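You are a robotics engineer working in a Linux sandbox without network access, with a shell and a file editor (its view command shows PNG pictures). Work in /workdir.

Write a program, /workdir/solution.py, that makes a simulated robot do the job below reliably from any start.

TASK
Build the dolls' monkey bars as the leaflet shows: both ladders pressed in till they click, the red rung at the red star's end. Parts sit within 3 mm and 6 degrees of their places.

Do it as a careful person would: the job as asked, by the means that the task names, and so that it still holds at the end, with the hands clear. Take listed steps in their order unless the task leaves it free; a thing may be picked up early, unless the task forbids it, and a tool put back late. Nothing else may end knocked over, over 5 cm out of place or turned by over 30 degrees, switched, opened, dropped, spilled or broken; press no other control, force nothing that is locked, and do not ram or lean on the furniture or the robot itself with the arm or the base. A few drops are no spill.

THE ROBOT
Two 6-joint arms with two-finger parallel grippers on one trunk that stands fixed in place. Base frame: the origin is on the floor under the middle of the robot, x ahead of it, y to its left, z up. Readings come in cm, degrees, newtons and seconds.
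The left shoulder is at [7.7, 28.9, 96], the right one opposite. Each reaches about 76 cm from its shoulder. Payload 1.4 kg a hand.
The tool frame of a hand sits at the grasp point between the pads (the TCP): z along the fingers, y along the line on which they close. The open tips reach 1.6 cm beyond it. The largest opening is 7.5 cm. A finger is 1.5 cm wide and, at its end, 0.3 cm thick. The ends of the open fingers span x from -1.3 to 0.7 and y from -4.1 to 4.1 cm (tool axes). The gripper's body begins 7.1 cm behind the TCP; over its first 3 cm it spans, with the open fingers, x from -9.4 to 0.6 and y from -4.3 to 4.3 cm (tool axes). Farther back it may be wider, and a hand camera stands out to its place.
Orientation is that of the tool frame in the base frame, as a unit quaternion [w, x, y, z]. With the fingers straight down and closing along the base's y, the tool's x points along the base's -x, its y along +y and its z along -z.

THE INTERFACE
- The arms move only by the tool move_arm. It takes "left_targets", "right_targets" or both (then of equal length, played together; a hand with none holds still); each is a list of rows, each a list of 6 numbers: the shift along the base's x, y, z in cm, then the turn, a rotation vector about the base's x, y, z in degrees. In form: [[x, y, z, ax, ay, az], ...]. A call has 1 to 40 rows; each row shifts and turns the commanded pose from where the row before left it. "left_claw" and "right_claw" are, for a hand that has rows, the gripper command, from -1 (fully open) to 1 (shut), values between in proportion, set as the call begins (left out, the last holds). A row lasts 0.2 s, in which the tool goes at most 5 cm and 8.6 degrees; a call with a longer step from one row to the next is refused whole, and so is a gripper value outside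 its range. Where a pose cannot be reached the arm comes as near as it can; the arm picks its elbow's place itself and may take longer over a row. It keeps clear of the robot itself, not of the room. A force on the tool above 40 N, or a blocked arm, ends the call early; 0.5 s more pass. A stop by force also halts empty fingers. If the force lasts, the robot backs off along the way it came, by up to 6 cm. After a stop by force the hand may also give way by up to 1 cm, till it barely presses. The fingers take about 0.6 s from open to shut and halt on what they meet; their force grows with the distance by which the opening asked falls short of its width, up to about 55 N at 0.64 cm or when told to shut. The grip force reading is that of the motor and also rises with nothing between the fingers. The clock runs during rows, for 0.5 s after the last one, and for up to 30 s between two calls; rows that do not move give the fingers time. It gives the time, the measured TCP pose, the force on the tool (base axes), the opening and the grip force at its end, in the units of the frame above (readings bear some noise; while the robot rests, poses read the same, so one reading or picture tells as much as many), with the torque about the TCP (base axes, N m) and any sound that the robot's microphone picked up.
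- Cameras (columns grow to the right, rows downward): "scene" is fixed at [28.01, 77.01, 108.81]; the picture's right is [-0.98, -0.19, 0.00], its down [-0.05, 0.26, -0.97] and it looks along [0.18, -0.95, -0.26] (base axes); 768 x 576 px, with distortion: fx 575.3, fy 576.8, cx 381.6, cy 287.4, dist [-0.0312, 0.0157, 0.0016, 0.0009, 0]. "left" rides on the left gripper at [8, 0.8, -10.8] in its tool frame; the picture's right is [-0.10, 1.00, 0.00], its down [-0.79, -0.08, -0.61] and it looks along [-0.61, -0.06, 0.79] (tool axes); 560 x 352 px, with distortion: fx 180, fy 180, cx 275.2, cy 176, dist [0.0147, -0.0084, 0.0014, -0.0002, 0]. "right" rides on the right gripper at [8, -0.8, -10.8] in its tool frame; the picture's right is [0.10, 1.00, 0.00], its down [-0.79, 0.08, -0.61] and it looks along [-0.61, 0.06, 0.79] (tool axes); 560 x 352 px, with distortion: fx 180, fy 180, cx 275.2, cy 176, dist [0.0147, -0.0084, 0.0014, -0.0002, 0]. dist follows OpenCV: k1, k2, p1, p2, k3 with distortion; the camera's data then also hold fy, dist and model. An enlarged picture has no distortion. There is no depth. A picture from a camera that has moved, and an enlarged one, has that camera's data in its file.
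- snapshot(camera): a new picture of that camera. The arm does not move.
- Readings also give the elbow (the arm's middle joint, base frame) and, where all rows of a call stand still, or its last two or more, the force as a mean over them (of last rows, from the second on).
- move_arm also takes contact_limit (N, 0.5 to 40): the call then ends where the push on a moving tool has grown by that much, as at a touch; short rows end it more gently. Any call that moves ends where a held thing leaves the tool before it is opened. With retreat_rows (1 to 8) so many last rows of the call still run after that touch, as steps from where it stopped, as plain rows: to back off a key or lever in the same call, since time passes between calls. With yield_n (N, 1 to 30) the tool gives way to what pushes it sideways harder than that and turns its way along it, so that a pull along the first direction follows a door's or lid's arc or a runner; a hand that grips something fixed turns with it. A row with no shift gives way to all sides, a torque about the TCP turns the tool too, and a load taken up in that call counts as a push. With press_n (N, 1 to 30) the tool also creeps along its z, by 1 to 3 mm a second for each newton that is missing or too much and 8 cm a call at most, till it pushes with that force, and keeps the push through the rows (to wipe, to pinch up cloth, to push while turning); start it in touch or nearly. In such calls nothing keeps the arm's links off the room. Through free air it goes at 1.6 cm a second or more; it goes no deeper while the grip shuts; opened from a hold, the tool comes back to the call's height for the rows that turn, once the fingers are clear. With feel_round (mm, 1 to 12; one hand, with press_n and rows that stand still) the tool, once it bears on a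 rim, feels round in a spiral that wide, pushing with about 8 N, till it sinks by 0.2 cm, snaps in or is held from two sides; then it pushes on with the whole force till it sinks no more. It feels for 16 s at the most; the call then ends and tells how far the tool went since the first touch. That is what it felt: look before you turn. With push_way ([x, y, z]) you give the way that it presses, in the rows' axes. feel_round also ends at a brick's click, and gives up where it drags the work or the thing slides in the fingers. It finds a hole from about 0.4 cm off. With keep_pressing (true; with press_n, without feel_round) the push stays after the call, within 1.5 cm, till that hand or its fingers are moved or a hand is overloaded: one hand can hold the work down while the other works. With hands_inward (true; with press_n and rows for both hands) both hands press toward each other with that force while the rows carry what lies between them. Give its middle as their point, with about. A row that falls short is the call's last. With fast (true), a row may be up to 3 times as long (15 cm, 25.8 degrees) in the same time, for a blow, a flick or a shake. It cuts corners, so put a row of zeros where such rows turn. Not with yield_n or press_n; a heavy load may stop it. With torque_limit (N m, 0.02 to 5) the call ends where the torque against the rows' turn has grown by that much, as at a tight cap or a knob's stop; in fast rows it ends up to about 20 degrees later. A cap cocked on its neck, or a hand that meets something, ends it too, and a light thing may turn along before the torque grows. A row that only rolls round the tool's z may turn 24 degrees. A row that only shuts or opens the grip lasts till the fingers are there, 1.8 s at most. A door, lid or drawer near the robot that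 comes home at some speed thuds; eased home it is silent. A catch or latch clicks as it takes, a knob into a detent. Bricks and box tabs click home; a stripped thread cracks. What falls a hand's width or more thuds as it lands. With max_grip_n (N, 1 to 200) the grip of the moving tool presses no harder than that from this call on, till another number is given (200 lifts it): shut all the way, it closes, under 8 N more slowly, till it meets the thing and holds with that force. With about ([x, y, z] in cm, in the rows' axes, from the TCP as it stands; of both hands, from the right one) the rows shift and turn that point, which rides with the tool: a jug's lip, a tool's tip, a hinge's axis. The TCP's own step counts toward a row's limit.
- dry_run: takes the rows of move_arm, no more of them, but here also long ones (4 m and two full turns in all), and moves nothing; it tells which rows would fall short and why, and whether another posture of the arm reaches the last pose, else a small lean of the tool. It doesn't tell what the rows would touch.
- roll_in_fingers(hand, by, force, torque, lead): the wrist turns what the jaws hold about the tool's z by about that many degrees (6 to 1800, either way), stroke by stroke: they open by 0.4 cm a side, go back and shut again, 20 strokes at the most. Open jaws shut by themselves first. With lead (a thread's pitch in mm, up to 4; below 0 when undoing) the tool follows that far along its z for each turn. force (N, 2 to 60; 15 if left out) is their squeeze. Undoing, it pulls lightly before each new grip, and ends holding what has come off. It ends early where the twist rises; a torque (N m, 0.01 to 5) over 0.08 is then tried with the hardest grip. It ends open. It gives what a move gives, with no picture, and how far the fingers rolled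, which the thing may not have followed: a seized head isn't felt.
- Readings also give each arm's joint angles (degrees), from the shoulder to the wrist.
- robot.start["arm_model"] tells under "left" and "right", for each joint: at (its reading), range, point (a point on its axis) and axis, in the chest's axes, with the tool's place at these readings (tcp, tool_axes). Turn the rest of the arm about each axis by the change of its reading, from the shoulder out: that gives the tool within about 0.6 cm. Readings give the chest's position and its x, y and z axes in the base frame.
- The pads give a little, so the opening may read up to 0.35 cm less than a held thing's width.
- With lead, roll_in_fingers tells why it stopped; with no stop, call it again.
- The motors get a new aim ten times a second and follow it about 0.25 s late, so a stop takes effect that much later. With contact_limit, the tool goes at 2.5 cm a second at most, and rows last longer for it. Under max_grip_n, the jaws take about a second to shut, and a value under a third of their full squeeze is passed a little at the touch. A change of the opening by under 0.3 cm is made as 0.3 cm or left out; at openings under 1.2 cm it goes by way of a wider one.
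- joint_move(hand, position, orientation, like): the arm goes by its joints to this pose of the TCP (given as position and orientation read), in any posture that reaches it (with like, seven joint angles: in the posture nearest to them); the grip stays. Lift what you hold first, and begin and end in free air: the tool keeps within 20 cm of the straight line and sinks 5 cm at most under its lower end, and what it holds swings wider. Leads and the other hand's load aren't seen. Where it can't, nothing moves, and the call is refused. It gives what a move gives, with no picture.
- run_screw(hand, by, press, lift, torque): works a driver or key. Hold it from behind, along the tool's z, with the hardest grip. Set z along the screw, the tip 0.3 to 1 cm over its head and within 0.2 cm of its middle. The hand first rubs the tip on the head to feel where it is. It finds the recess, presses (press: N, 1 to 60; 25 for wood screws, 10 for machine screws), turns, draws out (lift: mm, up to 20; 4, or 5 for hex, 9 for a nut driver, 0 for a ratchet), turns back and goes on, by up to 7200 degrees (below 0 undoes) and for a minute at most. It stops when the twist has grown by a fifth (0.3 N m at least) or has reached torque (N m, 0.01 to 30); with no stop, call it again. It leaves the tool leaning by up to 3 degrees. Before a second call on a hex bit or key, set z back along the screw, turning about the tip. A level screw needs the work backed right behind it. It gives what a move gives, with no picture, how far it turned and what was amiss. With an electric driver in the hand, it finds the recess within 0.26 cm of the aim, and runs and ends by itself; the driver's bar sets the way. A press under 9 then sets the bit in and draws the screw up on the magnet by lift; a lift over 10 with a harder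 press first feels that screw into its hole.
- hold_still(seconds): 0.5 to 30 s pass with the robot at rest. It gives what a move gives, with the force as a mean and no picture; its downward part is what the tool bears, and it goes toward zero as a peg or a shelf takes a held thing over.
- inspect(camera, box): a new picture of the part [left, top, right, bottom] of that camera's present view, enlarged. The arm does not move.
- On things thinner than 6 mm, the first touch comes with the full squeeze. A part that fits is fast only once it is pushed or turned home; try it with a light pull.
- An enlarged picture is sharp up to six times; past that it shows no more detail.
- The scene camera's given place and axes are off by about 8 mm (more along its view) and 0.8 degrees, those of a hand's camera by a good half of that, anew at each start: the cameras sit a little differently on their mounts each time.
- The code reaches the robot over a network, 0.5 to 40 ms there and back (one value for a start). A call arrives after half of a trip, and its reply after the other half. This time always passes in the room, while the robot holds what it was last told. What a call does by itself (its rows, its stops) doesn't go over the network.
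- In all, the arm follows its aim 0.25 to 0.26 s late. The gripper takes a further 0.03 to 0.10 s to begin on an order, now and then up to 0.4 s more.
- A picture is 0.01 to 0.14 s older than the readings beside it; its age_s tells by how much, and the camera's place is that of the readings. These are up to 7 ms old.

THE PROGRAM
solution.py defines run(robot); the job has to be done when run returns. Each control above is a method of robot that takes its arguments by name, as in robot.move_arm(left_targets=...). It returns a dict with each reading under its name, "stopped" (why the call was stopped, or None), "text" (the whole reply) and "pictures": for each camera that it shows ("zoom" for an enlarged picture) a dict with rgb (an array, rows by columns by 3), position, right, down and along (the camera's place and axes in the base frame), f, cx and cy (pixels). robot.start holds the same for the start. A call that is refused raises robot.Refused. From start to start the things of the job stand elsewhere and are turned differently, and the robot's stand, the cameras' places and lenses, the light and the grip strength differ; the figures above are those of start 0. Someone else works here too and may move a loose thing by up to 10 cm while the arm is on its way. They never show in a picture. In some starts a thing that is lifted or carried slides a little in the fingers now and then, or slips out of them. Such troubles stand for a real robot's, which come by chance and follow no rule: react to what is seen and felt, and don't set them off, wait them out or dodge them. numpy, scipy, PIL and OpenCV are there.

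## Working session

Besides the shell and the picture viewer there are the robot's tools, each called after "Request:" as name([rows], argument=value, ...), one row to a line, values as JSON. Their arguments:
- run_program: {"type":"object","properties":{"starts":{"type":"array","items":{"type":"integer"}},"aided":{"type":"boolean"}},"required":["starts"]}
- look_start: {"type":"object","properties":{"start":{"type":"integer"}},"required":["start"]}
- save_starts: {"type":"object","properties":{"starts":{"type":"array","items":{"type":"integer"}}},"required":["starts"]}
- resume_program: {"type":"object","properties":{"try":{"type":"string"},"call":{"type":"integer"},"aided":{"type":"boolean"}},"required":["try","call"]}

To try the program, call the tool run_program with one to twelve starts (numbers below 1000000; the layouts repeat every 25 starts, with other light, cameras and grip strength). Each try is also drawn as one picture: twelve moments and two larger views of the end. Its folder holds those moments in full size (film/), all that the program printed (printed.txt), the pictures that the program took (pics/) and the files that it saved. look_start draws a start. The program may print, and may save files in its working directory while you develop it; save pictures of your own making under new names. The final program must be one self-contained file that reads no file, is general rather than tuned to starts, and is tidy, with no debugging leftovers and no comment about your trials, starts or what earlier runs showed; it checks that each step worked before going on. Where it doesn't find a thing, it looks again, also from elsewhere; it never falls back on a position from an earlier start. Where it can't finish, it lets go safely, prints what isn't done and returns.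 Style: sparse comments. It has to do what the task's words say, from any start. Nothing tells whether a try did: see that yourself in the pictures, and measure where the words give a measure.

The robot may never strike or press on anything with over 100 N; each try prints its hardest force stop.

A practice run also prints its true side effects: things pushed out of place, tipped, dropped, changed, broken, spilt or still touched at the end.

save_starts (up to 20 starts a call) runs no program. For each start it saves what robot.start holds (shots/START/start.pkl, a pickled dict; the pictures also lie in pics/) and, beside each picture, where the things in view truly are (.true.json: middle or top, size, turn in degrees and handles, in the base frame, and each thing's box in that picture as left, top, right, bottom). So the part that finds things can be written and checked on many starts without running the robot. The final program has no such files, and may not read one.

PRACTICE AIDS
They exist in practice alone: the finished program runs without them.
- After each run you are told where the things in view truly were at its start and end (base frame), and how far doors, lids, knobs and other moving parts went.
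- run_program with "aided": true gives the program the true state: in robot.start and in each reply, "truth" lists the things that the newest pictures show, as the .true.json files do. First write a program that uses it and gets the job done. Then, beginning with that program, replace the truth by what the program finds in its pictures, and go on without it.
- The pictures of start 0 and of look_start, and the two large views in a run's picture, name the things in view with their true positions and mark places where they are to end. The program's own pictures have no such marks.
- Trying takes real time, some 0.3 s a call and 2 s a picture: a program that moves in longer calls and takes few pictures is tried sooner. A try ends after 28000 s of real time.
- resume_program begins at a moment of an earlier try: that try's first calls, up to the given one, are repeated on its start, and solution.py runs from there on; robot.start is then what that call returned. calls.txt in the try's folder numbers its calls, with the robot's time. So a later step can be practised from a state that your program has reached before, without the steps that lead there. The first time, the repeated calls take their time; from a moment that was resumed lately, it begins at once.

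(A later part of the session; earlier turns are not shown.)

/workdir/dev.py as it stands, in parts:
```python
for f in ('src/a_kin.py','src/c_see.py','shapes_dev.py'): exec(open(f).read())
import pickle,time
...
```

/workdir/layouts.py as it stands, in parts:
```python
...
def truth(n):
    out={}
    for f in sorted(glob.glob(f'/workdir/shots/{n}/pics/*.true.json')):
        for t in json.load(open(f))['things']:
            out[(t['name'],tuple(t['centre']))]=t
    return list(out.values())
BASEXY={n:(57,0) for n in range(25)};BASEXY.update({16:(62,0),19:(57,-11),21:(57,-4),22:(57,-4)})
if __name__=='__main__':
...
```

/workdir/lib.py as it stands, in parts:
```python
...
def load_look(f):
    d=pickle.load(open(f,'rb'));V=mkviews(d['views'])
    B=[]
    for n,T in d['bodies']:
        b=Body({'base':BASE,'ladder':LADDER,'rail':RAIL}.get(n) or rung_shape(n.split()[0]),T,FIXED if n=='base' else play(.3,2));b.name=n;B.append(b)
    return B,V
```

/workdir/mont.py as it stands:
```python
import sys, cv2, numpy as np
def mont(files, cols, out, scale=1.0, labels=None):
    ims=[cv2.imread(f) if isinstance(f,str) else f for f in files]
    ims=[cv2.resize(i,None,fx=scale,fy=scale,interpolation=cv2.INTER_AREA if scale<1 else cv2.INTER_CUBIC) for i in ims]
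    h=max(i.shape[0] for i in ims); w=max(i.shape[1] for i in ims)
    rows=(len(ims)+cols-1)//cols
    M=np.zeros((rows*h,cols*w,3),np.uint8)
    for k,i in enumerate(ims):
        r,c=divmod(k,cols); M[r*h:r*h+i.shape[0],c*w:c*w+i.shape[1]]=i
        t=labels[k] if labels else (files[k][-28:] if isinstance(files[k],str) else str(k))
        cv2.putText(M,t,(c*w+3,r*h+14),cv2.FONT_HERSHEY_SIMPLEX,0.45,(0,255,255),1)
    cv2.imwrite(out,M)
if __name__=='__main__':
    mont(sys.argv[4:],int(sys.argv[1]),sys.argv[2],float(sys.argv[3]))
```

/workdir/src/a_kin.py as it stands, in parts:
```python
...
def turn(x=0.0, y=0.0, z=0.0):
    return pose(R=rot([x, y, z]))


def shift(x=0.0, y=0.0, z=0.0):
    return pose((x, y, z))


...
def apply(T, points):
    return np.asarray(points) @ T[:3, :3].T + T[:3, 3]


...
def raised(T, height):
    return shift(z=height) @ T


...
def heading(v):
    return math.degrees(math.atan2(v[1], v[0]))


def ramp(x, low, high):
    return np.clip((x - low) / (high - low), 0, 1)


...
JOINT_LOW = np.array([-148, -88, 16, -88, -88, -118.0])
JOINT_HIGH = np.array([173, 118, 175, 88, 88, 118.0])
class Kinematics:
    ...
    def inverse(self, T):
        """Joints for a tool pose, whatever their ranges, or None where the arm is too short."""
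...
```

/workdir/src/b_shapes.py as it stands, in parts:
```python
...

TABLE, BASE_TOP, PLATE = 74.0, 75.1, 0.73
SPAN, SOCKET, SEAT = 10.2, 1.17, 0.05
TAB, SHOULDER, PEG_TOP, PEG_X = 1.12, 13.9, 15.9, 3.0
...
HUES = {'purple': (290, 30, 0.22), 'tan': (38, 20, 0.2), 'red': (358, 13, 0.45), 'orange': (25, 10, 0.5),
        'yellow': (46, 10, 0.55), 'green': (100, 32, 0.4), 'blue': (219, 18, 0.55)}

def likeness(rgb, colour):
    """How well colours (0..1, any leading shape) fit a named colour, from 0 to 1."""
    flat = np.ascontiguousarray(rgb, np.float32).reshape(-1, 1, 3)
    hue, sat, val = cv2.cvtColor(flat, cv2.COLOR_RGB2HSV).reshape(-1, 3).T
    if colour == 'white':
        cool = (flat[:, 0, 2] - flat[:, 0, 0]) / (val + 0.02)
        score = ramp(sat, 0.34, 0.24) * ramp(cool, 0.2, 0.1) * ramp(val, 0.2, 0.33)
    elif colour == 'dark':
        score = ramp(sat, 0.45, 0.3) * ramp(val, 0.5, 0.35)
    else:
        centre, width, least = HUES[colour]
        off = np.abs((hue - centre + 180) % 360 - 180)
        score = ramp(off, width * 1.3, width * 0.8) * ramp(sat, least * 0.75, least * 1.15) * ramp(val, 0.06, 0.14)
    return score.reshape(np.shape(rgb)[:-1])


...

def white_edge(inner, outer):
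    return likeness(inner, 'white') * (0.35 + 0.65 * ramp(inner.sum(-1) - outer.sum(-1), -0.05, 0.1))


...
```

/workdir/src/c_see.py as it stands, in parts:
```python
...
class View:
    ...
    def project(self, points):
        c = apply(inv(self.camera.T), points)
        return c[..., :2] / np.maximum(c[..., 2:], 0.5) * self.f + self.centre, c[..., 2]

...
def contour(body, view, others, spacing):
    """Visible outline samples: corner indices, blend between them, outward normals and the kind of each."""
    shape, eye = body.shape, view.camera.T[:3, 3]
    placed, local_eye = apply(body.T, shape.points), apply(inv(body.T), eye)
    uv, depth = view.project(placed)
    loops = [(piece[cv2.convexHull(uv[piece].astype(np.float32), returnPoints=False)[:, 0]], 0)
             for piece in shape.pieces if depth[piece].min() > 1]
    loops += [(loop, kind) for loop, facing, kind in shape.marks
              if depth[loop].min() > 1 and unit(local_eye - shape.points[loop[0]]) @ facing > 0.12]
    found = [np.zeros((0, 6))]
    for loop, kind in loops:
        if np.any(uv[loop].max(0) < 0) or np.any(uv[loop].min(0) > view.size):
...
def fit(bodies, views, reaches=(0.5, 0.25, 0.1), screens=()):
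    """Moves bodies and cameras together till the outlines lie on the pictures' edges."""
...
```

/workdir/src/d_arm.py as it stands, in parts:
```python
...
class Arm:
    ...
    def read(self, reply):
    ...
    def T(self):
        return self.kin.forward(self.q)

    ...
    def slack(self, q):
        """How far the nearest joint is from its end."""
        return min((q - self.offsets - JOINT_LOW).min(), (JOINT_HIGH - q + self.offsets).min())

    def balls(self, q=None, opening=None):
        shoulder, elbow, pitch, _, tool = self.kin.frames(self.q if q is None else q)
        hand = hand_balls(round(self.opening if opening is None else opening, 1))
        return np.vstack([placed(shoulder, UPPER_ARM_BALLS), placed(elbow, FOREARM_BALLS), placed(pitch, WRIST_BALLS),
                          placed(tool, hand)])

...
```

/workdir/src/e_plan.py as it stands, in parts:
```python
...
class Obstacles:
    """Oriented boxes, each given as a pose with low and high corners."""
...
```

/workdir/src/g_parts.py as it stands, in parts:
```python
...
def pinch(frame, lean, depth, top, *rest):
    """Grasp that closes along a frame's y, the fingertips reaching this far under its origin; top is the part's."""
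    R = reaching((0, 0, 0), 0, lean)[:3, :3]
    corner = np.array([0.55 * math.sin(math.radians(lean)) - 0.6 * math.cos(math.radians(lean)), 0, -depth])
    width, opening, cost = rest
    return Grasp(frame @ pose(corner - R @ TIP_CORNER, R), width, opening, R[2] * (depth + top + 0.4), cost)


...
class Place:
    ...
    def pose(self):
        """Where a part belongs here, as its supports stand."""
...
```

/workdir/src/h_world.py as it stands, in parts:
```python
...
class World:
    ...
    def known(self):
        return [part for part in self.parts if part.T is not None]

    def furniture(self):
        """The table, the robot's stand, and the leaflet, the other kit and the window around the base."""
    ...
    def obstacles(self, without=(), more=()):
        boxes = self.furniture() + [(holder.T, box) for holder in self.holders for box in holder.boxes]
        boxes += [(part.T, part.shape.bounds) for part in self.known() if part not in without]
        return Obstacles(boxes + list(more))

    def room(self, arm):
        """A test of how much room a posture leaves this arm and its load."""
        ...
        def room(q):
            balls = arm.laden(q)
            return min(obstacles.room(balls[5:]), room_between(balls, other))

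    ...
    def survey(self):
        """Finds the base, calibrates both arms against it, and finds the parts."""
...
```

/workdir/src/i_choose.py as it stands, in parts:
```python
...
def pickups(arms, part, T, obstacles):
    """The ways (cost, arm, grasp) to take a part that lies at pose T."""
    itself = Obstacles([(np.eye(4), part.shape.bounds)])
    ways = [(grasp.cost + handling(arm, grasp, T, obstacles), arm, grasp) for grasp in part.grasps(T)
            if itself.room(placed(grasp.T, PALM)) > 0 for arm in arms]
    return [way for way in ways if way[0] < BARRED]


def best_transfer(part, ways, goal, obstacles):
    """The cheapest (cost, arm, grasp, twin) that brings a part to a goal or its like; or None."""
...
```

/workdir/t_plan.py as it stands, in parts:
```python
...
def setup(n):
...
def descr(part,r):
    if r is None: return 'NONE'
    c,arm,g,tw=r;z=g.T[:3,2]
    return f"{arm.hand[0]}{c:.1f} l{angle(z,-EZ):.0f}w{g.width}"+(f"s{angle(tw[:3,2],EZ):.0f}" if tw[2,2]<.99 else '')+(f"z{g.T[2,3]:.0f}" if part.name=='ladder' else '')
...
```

View /workdir/v/a.png

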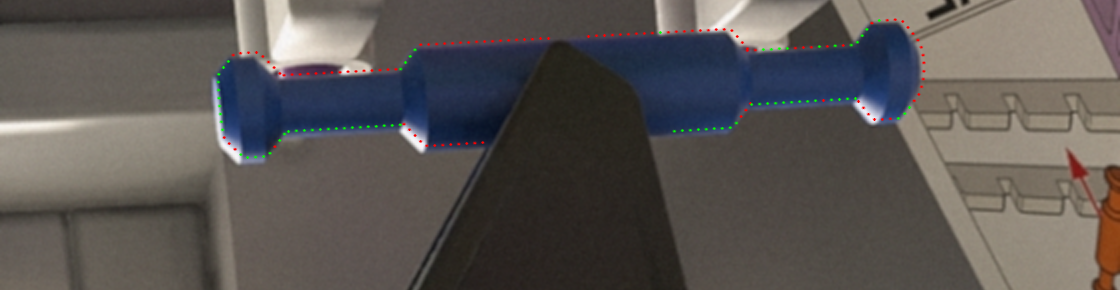

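```bash
cd /workdir && python3 - <<'EOF'
s=open('src/b_shapes.py').read()
a=s.index('def likeness');b=s.index('def white_edge')
s=s[:a]+'''def hsv(rgb):
    flat = np.ascontiguousarray(rgb, np.float32).reshape(-1, 1, 3)
    return np.moveaxis(cv2.cvtColor(flat, cv2.COLOR_RGB2HSV).reshape(np.shape(rgb)), -1, 0)


def tint(rgb, colour):
    """The saturation of colours (0..1, any leading shape) as far as their hue is the named one."""
    (hue, sat, val), (centre, width, _) = hsv(rgb), HUES[colour]
    return ramp(np.abs((hue - centre + 180) % 360 - 180), width * 1.3, width * 0.8) * sat * ramp(val, 0.06, 0.14)


def likeness(rgb, colour):
    """How well colours fit a named colour, from 0 to 1."""
    if colour in HUES:
        return ramp(tint(rgb, colour) / HUES[colour][2], 0.7, 1.15)
    _, sat, val = hsv(rgb)
    if colour == 'dark':
        return ramp(sat, 0.45, 0.3) * ramp(val, 0.5, 0.35)
    cool = (rgb[..., 2] - rgb[..., 0]) / (val + 0.02)
    return ramp(sat, 0.34, 0.24) * ramp(cool, 0.2, 0.1) * ramp(val, 0.2, 0.33)


def coloured_edge(colour):
    def test(inner, outer):
        a, b, least = tint(inner, colour), tint(outer, colour), 0.09 + 0.25 * HUES[colour][2]
        return ramp(a, least, least + 0.1) * (0.15 + 0.85 * ramp(b / (a + 1e-3), 0.85, 0.55))

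    return test


'''+s[b:]
s=s.replace("74.0, 75.1, 0.73","74.0, 75.2, 0.73").replace("10.2, 1.17, 0.05","10.2, 1.17, 0.06")
open('src/b_shapes.py','w').write(s)
s=open('src/c_see.py').read()
s=s.replace("""    placed, local_eye = apply""","""    uv, depth = view.project(apply(body.T, shape.corners))
    if depth.min() > 1 and (np.any(uv.max(0) < 0) or np.any(uv.min(0) > view.size)):
        return np.zeros((0, 6))
    placed, local_eye = apply""")
open('src/c_see.py','w').write(s)
EOF
cat > t2.py <<'EOF'
exec(open('lib.py').read())
R='runs/017_start0/look%03d.pkl'
for n in(4,7,23,38,53,61,77,81,84,85,86,88):
    B,V=load_look(R%n);B=[b for b in B if abs(b.T[0,3]-57)<5 and abs(b.T[1,3])<12 or n==81 and 'blue' in b.name];t=time.time();fit(B,V,(.8,.4,.2,.1))
    print(n,round(time.time()-t,1),[f'{b.name[:3]} {b.share:.2f}/{b.count}' for b in B if b.count])
for f in sorted(glob.glob('runs/014_*/survey.pkl')):
    d=pickle.load(open(f,'rb'));print(f,d['base'][:3,3],round(heading(d['base'][:3,0]),1))
from layouts import truth
for n in(2,3,6,7,16,17,22): print(n,[(t['centre'][:2],t['yaw']) for t in truth(n) if 'rail' in t['name']])
EOF
python3 t2.py | cut -c1-200
```

```text
4 0.1 ['bas 0.93/210', 'lad 0.88/277']
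7 0.1 ['bas 0.90/300', 'lad 0.87/304']
23 0.1 ['bas 0.97/313', 'lad 0.90/196', 'lad 0.93/270']
38 0.3 ['lad 0.93/668', 'lad 0.99/686', 'rai 0.88/1518']
53 0.2 ['lad 0.89/144', 'lad 0.96/155', 'rai 0.93/274', 'rai 0.96/569', 'red 0.86/198']
61 0.2 ['lad 0.90/111', 'lad 0.88/97', 'rai 0.96/263', 'rai 0.96/519', 'red 0.91/194', 'ora 0.84/187']
77 0.3 ['lad 0.88/97', 'rai 0.89/330', 'rai 0.97/623', 'red 1.00/3', 'ora 0.98/99', 'yel 0.90/176', 'gre 0.93/169']
81 0.0 ['blu 0.92/140']
84 0.3 ['bas 1.00/33', 'lad 0.87/82', 'rai 0.92/276', 'rai 0.94/354', 'red 1.00/3', 'ora 0.98/43', 'yel 0.93/154', 'gre 0.91/164', 'blu 0.84/193']
85 0.3 ['lad 0.87/87', 'rai 0.88/232', 'rai 0.95/369', 'ora 0.92/12', 'yel 0.89/142', 'gre 0.95/180', 'blu 0.87/219']
86 0.3 ['lad 0.89/92', 'rai 0.89/227', 'rai 0.98/376', 'ora 1.00/7', 'yel 0.88/145', 'gre 0.94/180', 'blu 0.89/224']
88 0.3 ['bas 1.00/42', 'lad 0.84/99', 'rai 0.92/302', 'rai 0.98/404', 'ora 0.87/71', 'yel 0.89/160', 'gre 0.92/193', 'blu 0.86/163']
runs/014_start12/survey.pkl [56.54 -2.1  74.73] -2.3
runs/014_start16/survey.pkl [62.29 -1.01 74.73] -1.1
runs/014_start19/survey.pkl [ 56.33 -11.91  74.73] -2.1
runs/014_start2/survey.pkl [56.49 -0.09 74.73] -0.0
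runs/014_start21/survey.pkl [56.97 -4.82 74.73] 0.7
runs/014_start22/survey.pkl [57.65 -2.78 74.73] 2.6
runs/014_start3/survey.pkl [56.08 -0.73 74.73] -0.6
runs/014_start6/survey.pkl [55.96 -0.14 74.73] 0.3
2 [([47.9, 5.9], -108.0), ([67.1, 8.4], -90.0)]
3 [([37.7, 21.5], 9.0), ([64.8, -8.6], -89.0)]
6 [([68.3, 28.1], -116.0), ([28.8, 10.0], 85.0)]
7 [([40.1, 6.7], 155.0), ([64.6, -10.9], 80.0)]
16 [([44.8, 5.0], -152.0), ([68.8, -6.6], -91.0)]
17 [([30.3, 4.1], -124.0), ([63.9, -10.0], -100.0)]
22 [([63.4, 3.9], -86.0), ([41.1, 8.2], -174.0)]
```

```bash
cd /workdir && python3 - <<'EOF'
from mont import mont
import cv2
ims=[cv2.imread(f'shots/{n}/pics/000_scene.png')[230:470,60:460] for n in(2,3,7,16,17,22)]
mont(ims,3,'v/a.png',1.35,labels=list(map(str,(2,3,7,16,17,22))))
EOF
```

```text
(no output)
```

View /workdir/v/a.png

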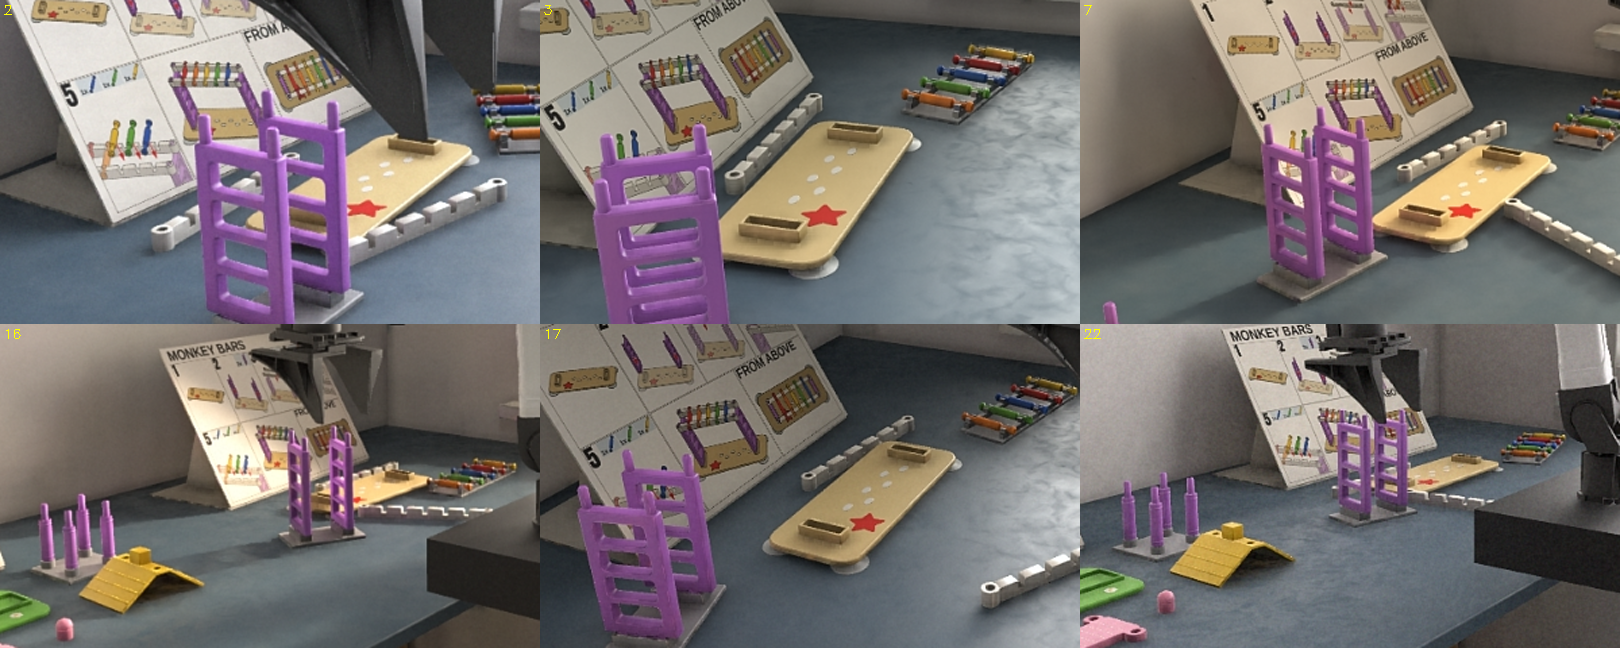

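```bash
cd /workdir && sed -i 's/BASEXY.update({16:(62,0),19:(57,-11),21:(57,-4),22:(57,-4)})/BASEXY.update({2:(56.3,0),3:(55.9,-.7),6:(55.8,0),12:(56.4,-2),7:(55.5,0),17:(55,0),16:(62.1,-1),19:(56.2,-11.9),21:(56.8,-4.8),22:(56.7,-2.8)})/' layouts.py && cat > t2.py <<'EOF'
exec(open('t_plan.py').read().split("if __name__")[0])
def why(arm,T,opening,W,without):
    q=arm.kin.inverse(T)
    if q is None: return 'far'
    j=np.argmin(np.minimum(q-JOINT_LOW,JOINT_HIGH-q));b=arm.balls(q,opening)[5:]
    boxes=W.furniture()+[(h.T,x) for h in W.holders for x in h.boxes]+[(p.T,p.shape.bounds) for p in W.known() if p not in without]
    r=[Obstacles([x]).room(b) for x in boxes];k=np.argmin(r);o=Obstacles([boxes[k]]);i=np.argmin([o.room(x[None]) for x in b])
    return f'j{j}:{arm.slack(q):.0f} box{k} ball{i}/{len(b)} {r[k]:.1f}'
for n in(2,3,7,16,17,22):
    rig,W=setup(n);p=max(W.parts[2:4],key=lambda p:p.T[0,3])
    for stage in(0,1):
        if stage:
            for l,pl in zip(W.parts[:2],W.places): l.T=pl.pose();pl.part=l
        ways=sorted(pickups(rig.arms,p,p.T,W.obstacles([p])),key=lambda w:w[0]);print(n,stage,len(ways),[descr(p,(*w,np.eye(4)))+f'x{w[2].T[0,3]:.0f}' for w in ways[:4]],descr(p,best_transfer(p,ways,W.places[2].pose(),W.obstacles([p]))))
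rig,W=setup(16);p=W.parts[3] if W.parts[3].T[0,3]>60 else W.parts[2]
for l,pl in zip(W.parts[:2],W.places): l.T=pl.pose();pl.part=l
G=W.places[2].pose()
for lean in(48,53,58,64,70):
  for x in(-1.7,-5.1):
    g=pinch(shift(x)@turn(z=-90),lean,0,.9,2.63,2.97,0);print(lean,x,'goal',why(rig.arms[1],G@g.T,3,W,[p]),'|',why(rig.arms[1],raised(G@g.T,5),3,W,[p]),'| pick',why(rig.arms[1],p.T@turn(z=180)@g.T,3,W,[p]))
r=W.parts[4];G=W.places[4].pose()
for lean in(47,52,56,60):
  g=pinch(np.eye(4),lean,.6,.6,1.2,2.5,0)
  for a in rig.arms: print(lean,a.hand,[why(a,raised(G@turn(x=s)@g.T,4),2.5,W,[r]) for s in(-24,-12,0,12,24)],'pick',why(a,r.T@g.T if r.T[0,0]>0 else r.T@turn(z=180)@g.T,2.5,W,[r]))
EOF
python3 t2.py | cut -c1-220
```

```text
2 0 4 ['l0.3 l43w2.63x-2', 'l0.6 l43w2.63x-5', 'l1.1 l43w2.63x2', 'l1.9 l36w2.63x-5'] l0.7 l43w2.63
2 1 0 [] NONE
3 0 11 ['r0.2 l43w2.63x-2', 'r0.2 l43w2.63x2', 'r0.4 l36w2.63x2', 'r0.6 l36w2.63x5'] r0.6 l43w2.63
3 1 2 ['r0.9 l43w2.63x-5', 'r2.2 l48w2.63x-5'] NONE
7 0 9 ['r0.2 l43w2.63x-2', 'r0.2 l43w2.63x2', 'r0.3 l36w2.63x-2', 'r0.6 l36w2.63x-5'] r0.6 l43w2.63
7 1 0 [] NONE
16 0 2 ['r2.0 l43w2.63x5', 'r3.2 l48w2.63x-2'] NONE
16 1 1 ['r3.2 l48w2.63x-2'] NONE
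17 0 10 ['r0.2 l43w2.63x-2', 'r0.2 l43w2.63x2', 'r0.2 l36w2.63x2', 'r0.6 l36w2.63x5'] r0.4 l43w2.63
17 1 1 ['r1.5 l43w2.63x-5'] NONE
22 0 9 ['l0.8 l48w2.63x2', 'r0.9 l48w2.63x5', 'l1.0 l43w2.63x2', 'r1.0 l43w2.63x5'] r0.9 l48w2.63
22 1 3 ['r0.9 l48w2.63x5', 'r1.0 l43w2.63x5', 'l1.6 l48w2.63x5'] r0.9 l48w2.63
48 -1.7 goal j2:12 box14 ball59/101 5.0 | far | pick j2:29 box14 ball89/101 -2.6
48 -5.1 goal j2:30 box14 ball51/101 2.1 | j2:9 box14 ball11/101 4.7 | pick j2:39 box14 ball93/101 -4.3
53 -1.7 goal j2:32 box14 ball59/101 4.9 | j2:16 box14 ball11/101 7.2 | pick j2:40 box14 ball89/101 -2.6
53 -5.1 goal j2:43 box14 ball51/101 2.0 | j2:32 box14 ball11/101 4.7 | pick j2:48 box14 ball93/101 -4.4
58 -1.7 goal j2:44 box14 ball67/101 4.7 | j2:34 box14 ball11/101 7.2 | pick j2:48 box14 ball89/101 -2.6
58 -5.1 goal j2:52 box14 ball59/101 1.9 | j2:44 box14 ball11/101 4.7 | pick j1:52 box14 ball92/101 -4.3
64 -1.7 goal j2:54 box14 ball75/101 4.4 | j2:47 box14 ball11/101 7.2 | pick j1:49 box0 ball99/101 -3.2
64 -5.1 goal j2:62 box14 ball59/101 1.6 | j2:55 box14 ball11/101 4.7 | pick j1:52 box14 ball92/101 -4.4
70 -1.7 goal j4:58 box14 ball75/101 4.1 | j2:57 box14 ball11/101 7.2 | pick j1:49 box0 ball99/101 -4.9
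70 -5.1 goal j4:61 box14 ball67/101 1.3 | j4:61 box14 ball11/101 4.7 | pick j1:51 box0 ball99/101 -4.9
47 left ['j2:56 box15 ball12/101 2.5', 'j2:46 box15 ball12/101 2.6', 'j2:35 box15 ball12/101 2.8', 'j2:19 box15 ball12/101 3.0', 'far'] pick far
47 right ['far', 'far', 'far', 'far', 'j2:26 box15 ball12/101 3.3'] pick j2:50 box11 ball11/101 0.4
52 left ['j2:64 box15 ball12/101 2.5', 'j2:56 box15 ball12/101 2.6', 'j2:47 box15 ball12/101 2.8', 'j2:37 box15 ball12/101 3.0', 'j2:26 box15 ball12/101 3.3'] pick far
52 right ['far', 'far', 'far', 'j2:16 box15 ball12/101 3.0', 'j2:37 box15 ball12/101 3.3'] pick j2:45 box0 ball99/101 0.1
56 left ['j2:69 box15 ball12/101 2.5', 'j2:62 box15 ball12/101 2.6', 'j2:55 box15 ball12/101 2.8', 'j2:47 box15 ball12/101 3.0', 'j2:39 box15 ball12/101 3.3'] pick far
56 right ['far', 'far', 'far', 'j2:29 box15 ball12/101 3.0', 'j2:44 box15 ball12/101 3.3'] pick j3:41 box0 ball99/101 -1.0
60 left ['j2:74 box15 ball12/101 2.5', 'j2:67 box15 ball12/101 2.6', 'j2:61 box15 ball12/101 2.8', 'j4:55 box15 ball12/101 3.0', 'j4:47 box15 ball12/101 3.3'] pick far
60 right ['far', 'far', 'j2:22 box15 ball12/101 2.8', 'j2:38 box15 ball12/101 3.0', 'j2:50 box15 ball12/101 3.3'] pick j3:32 box0 ball99/101 -2.0
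```

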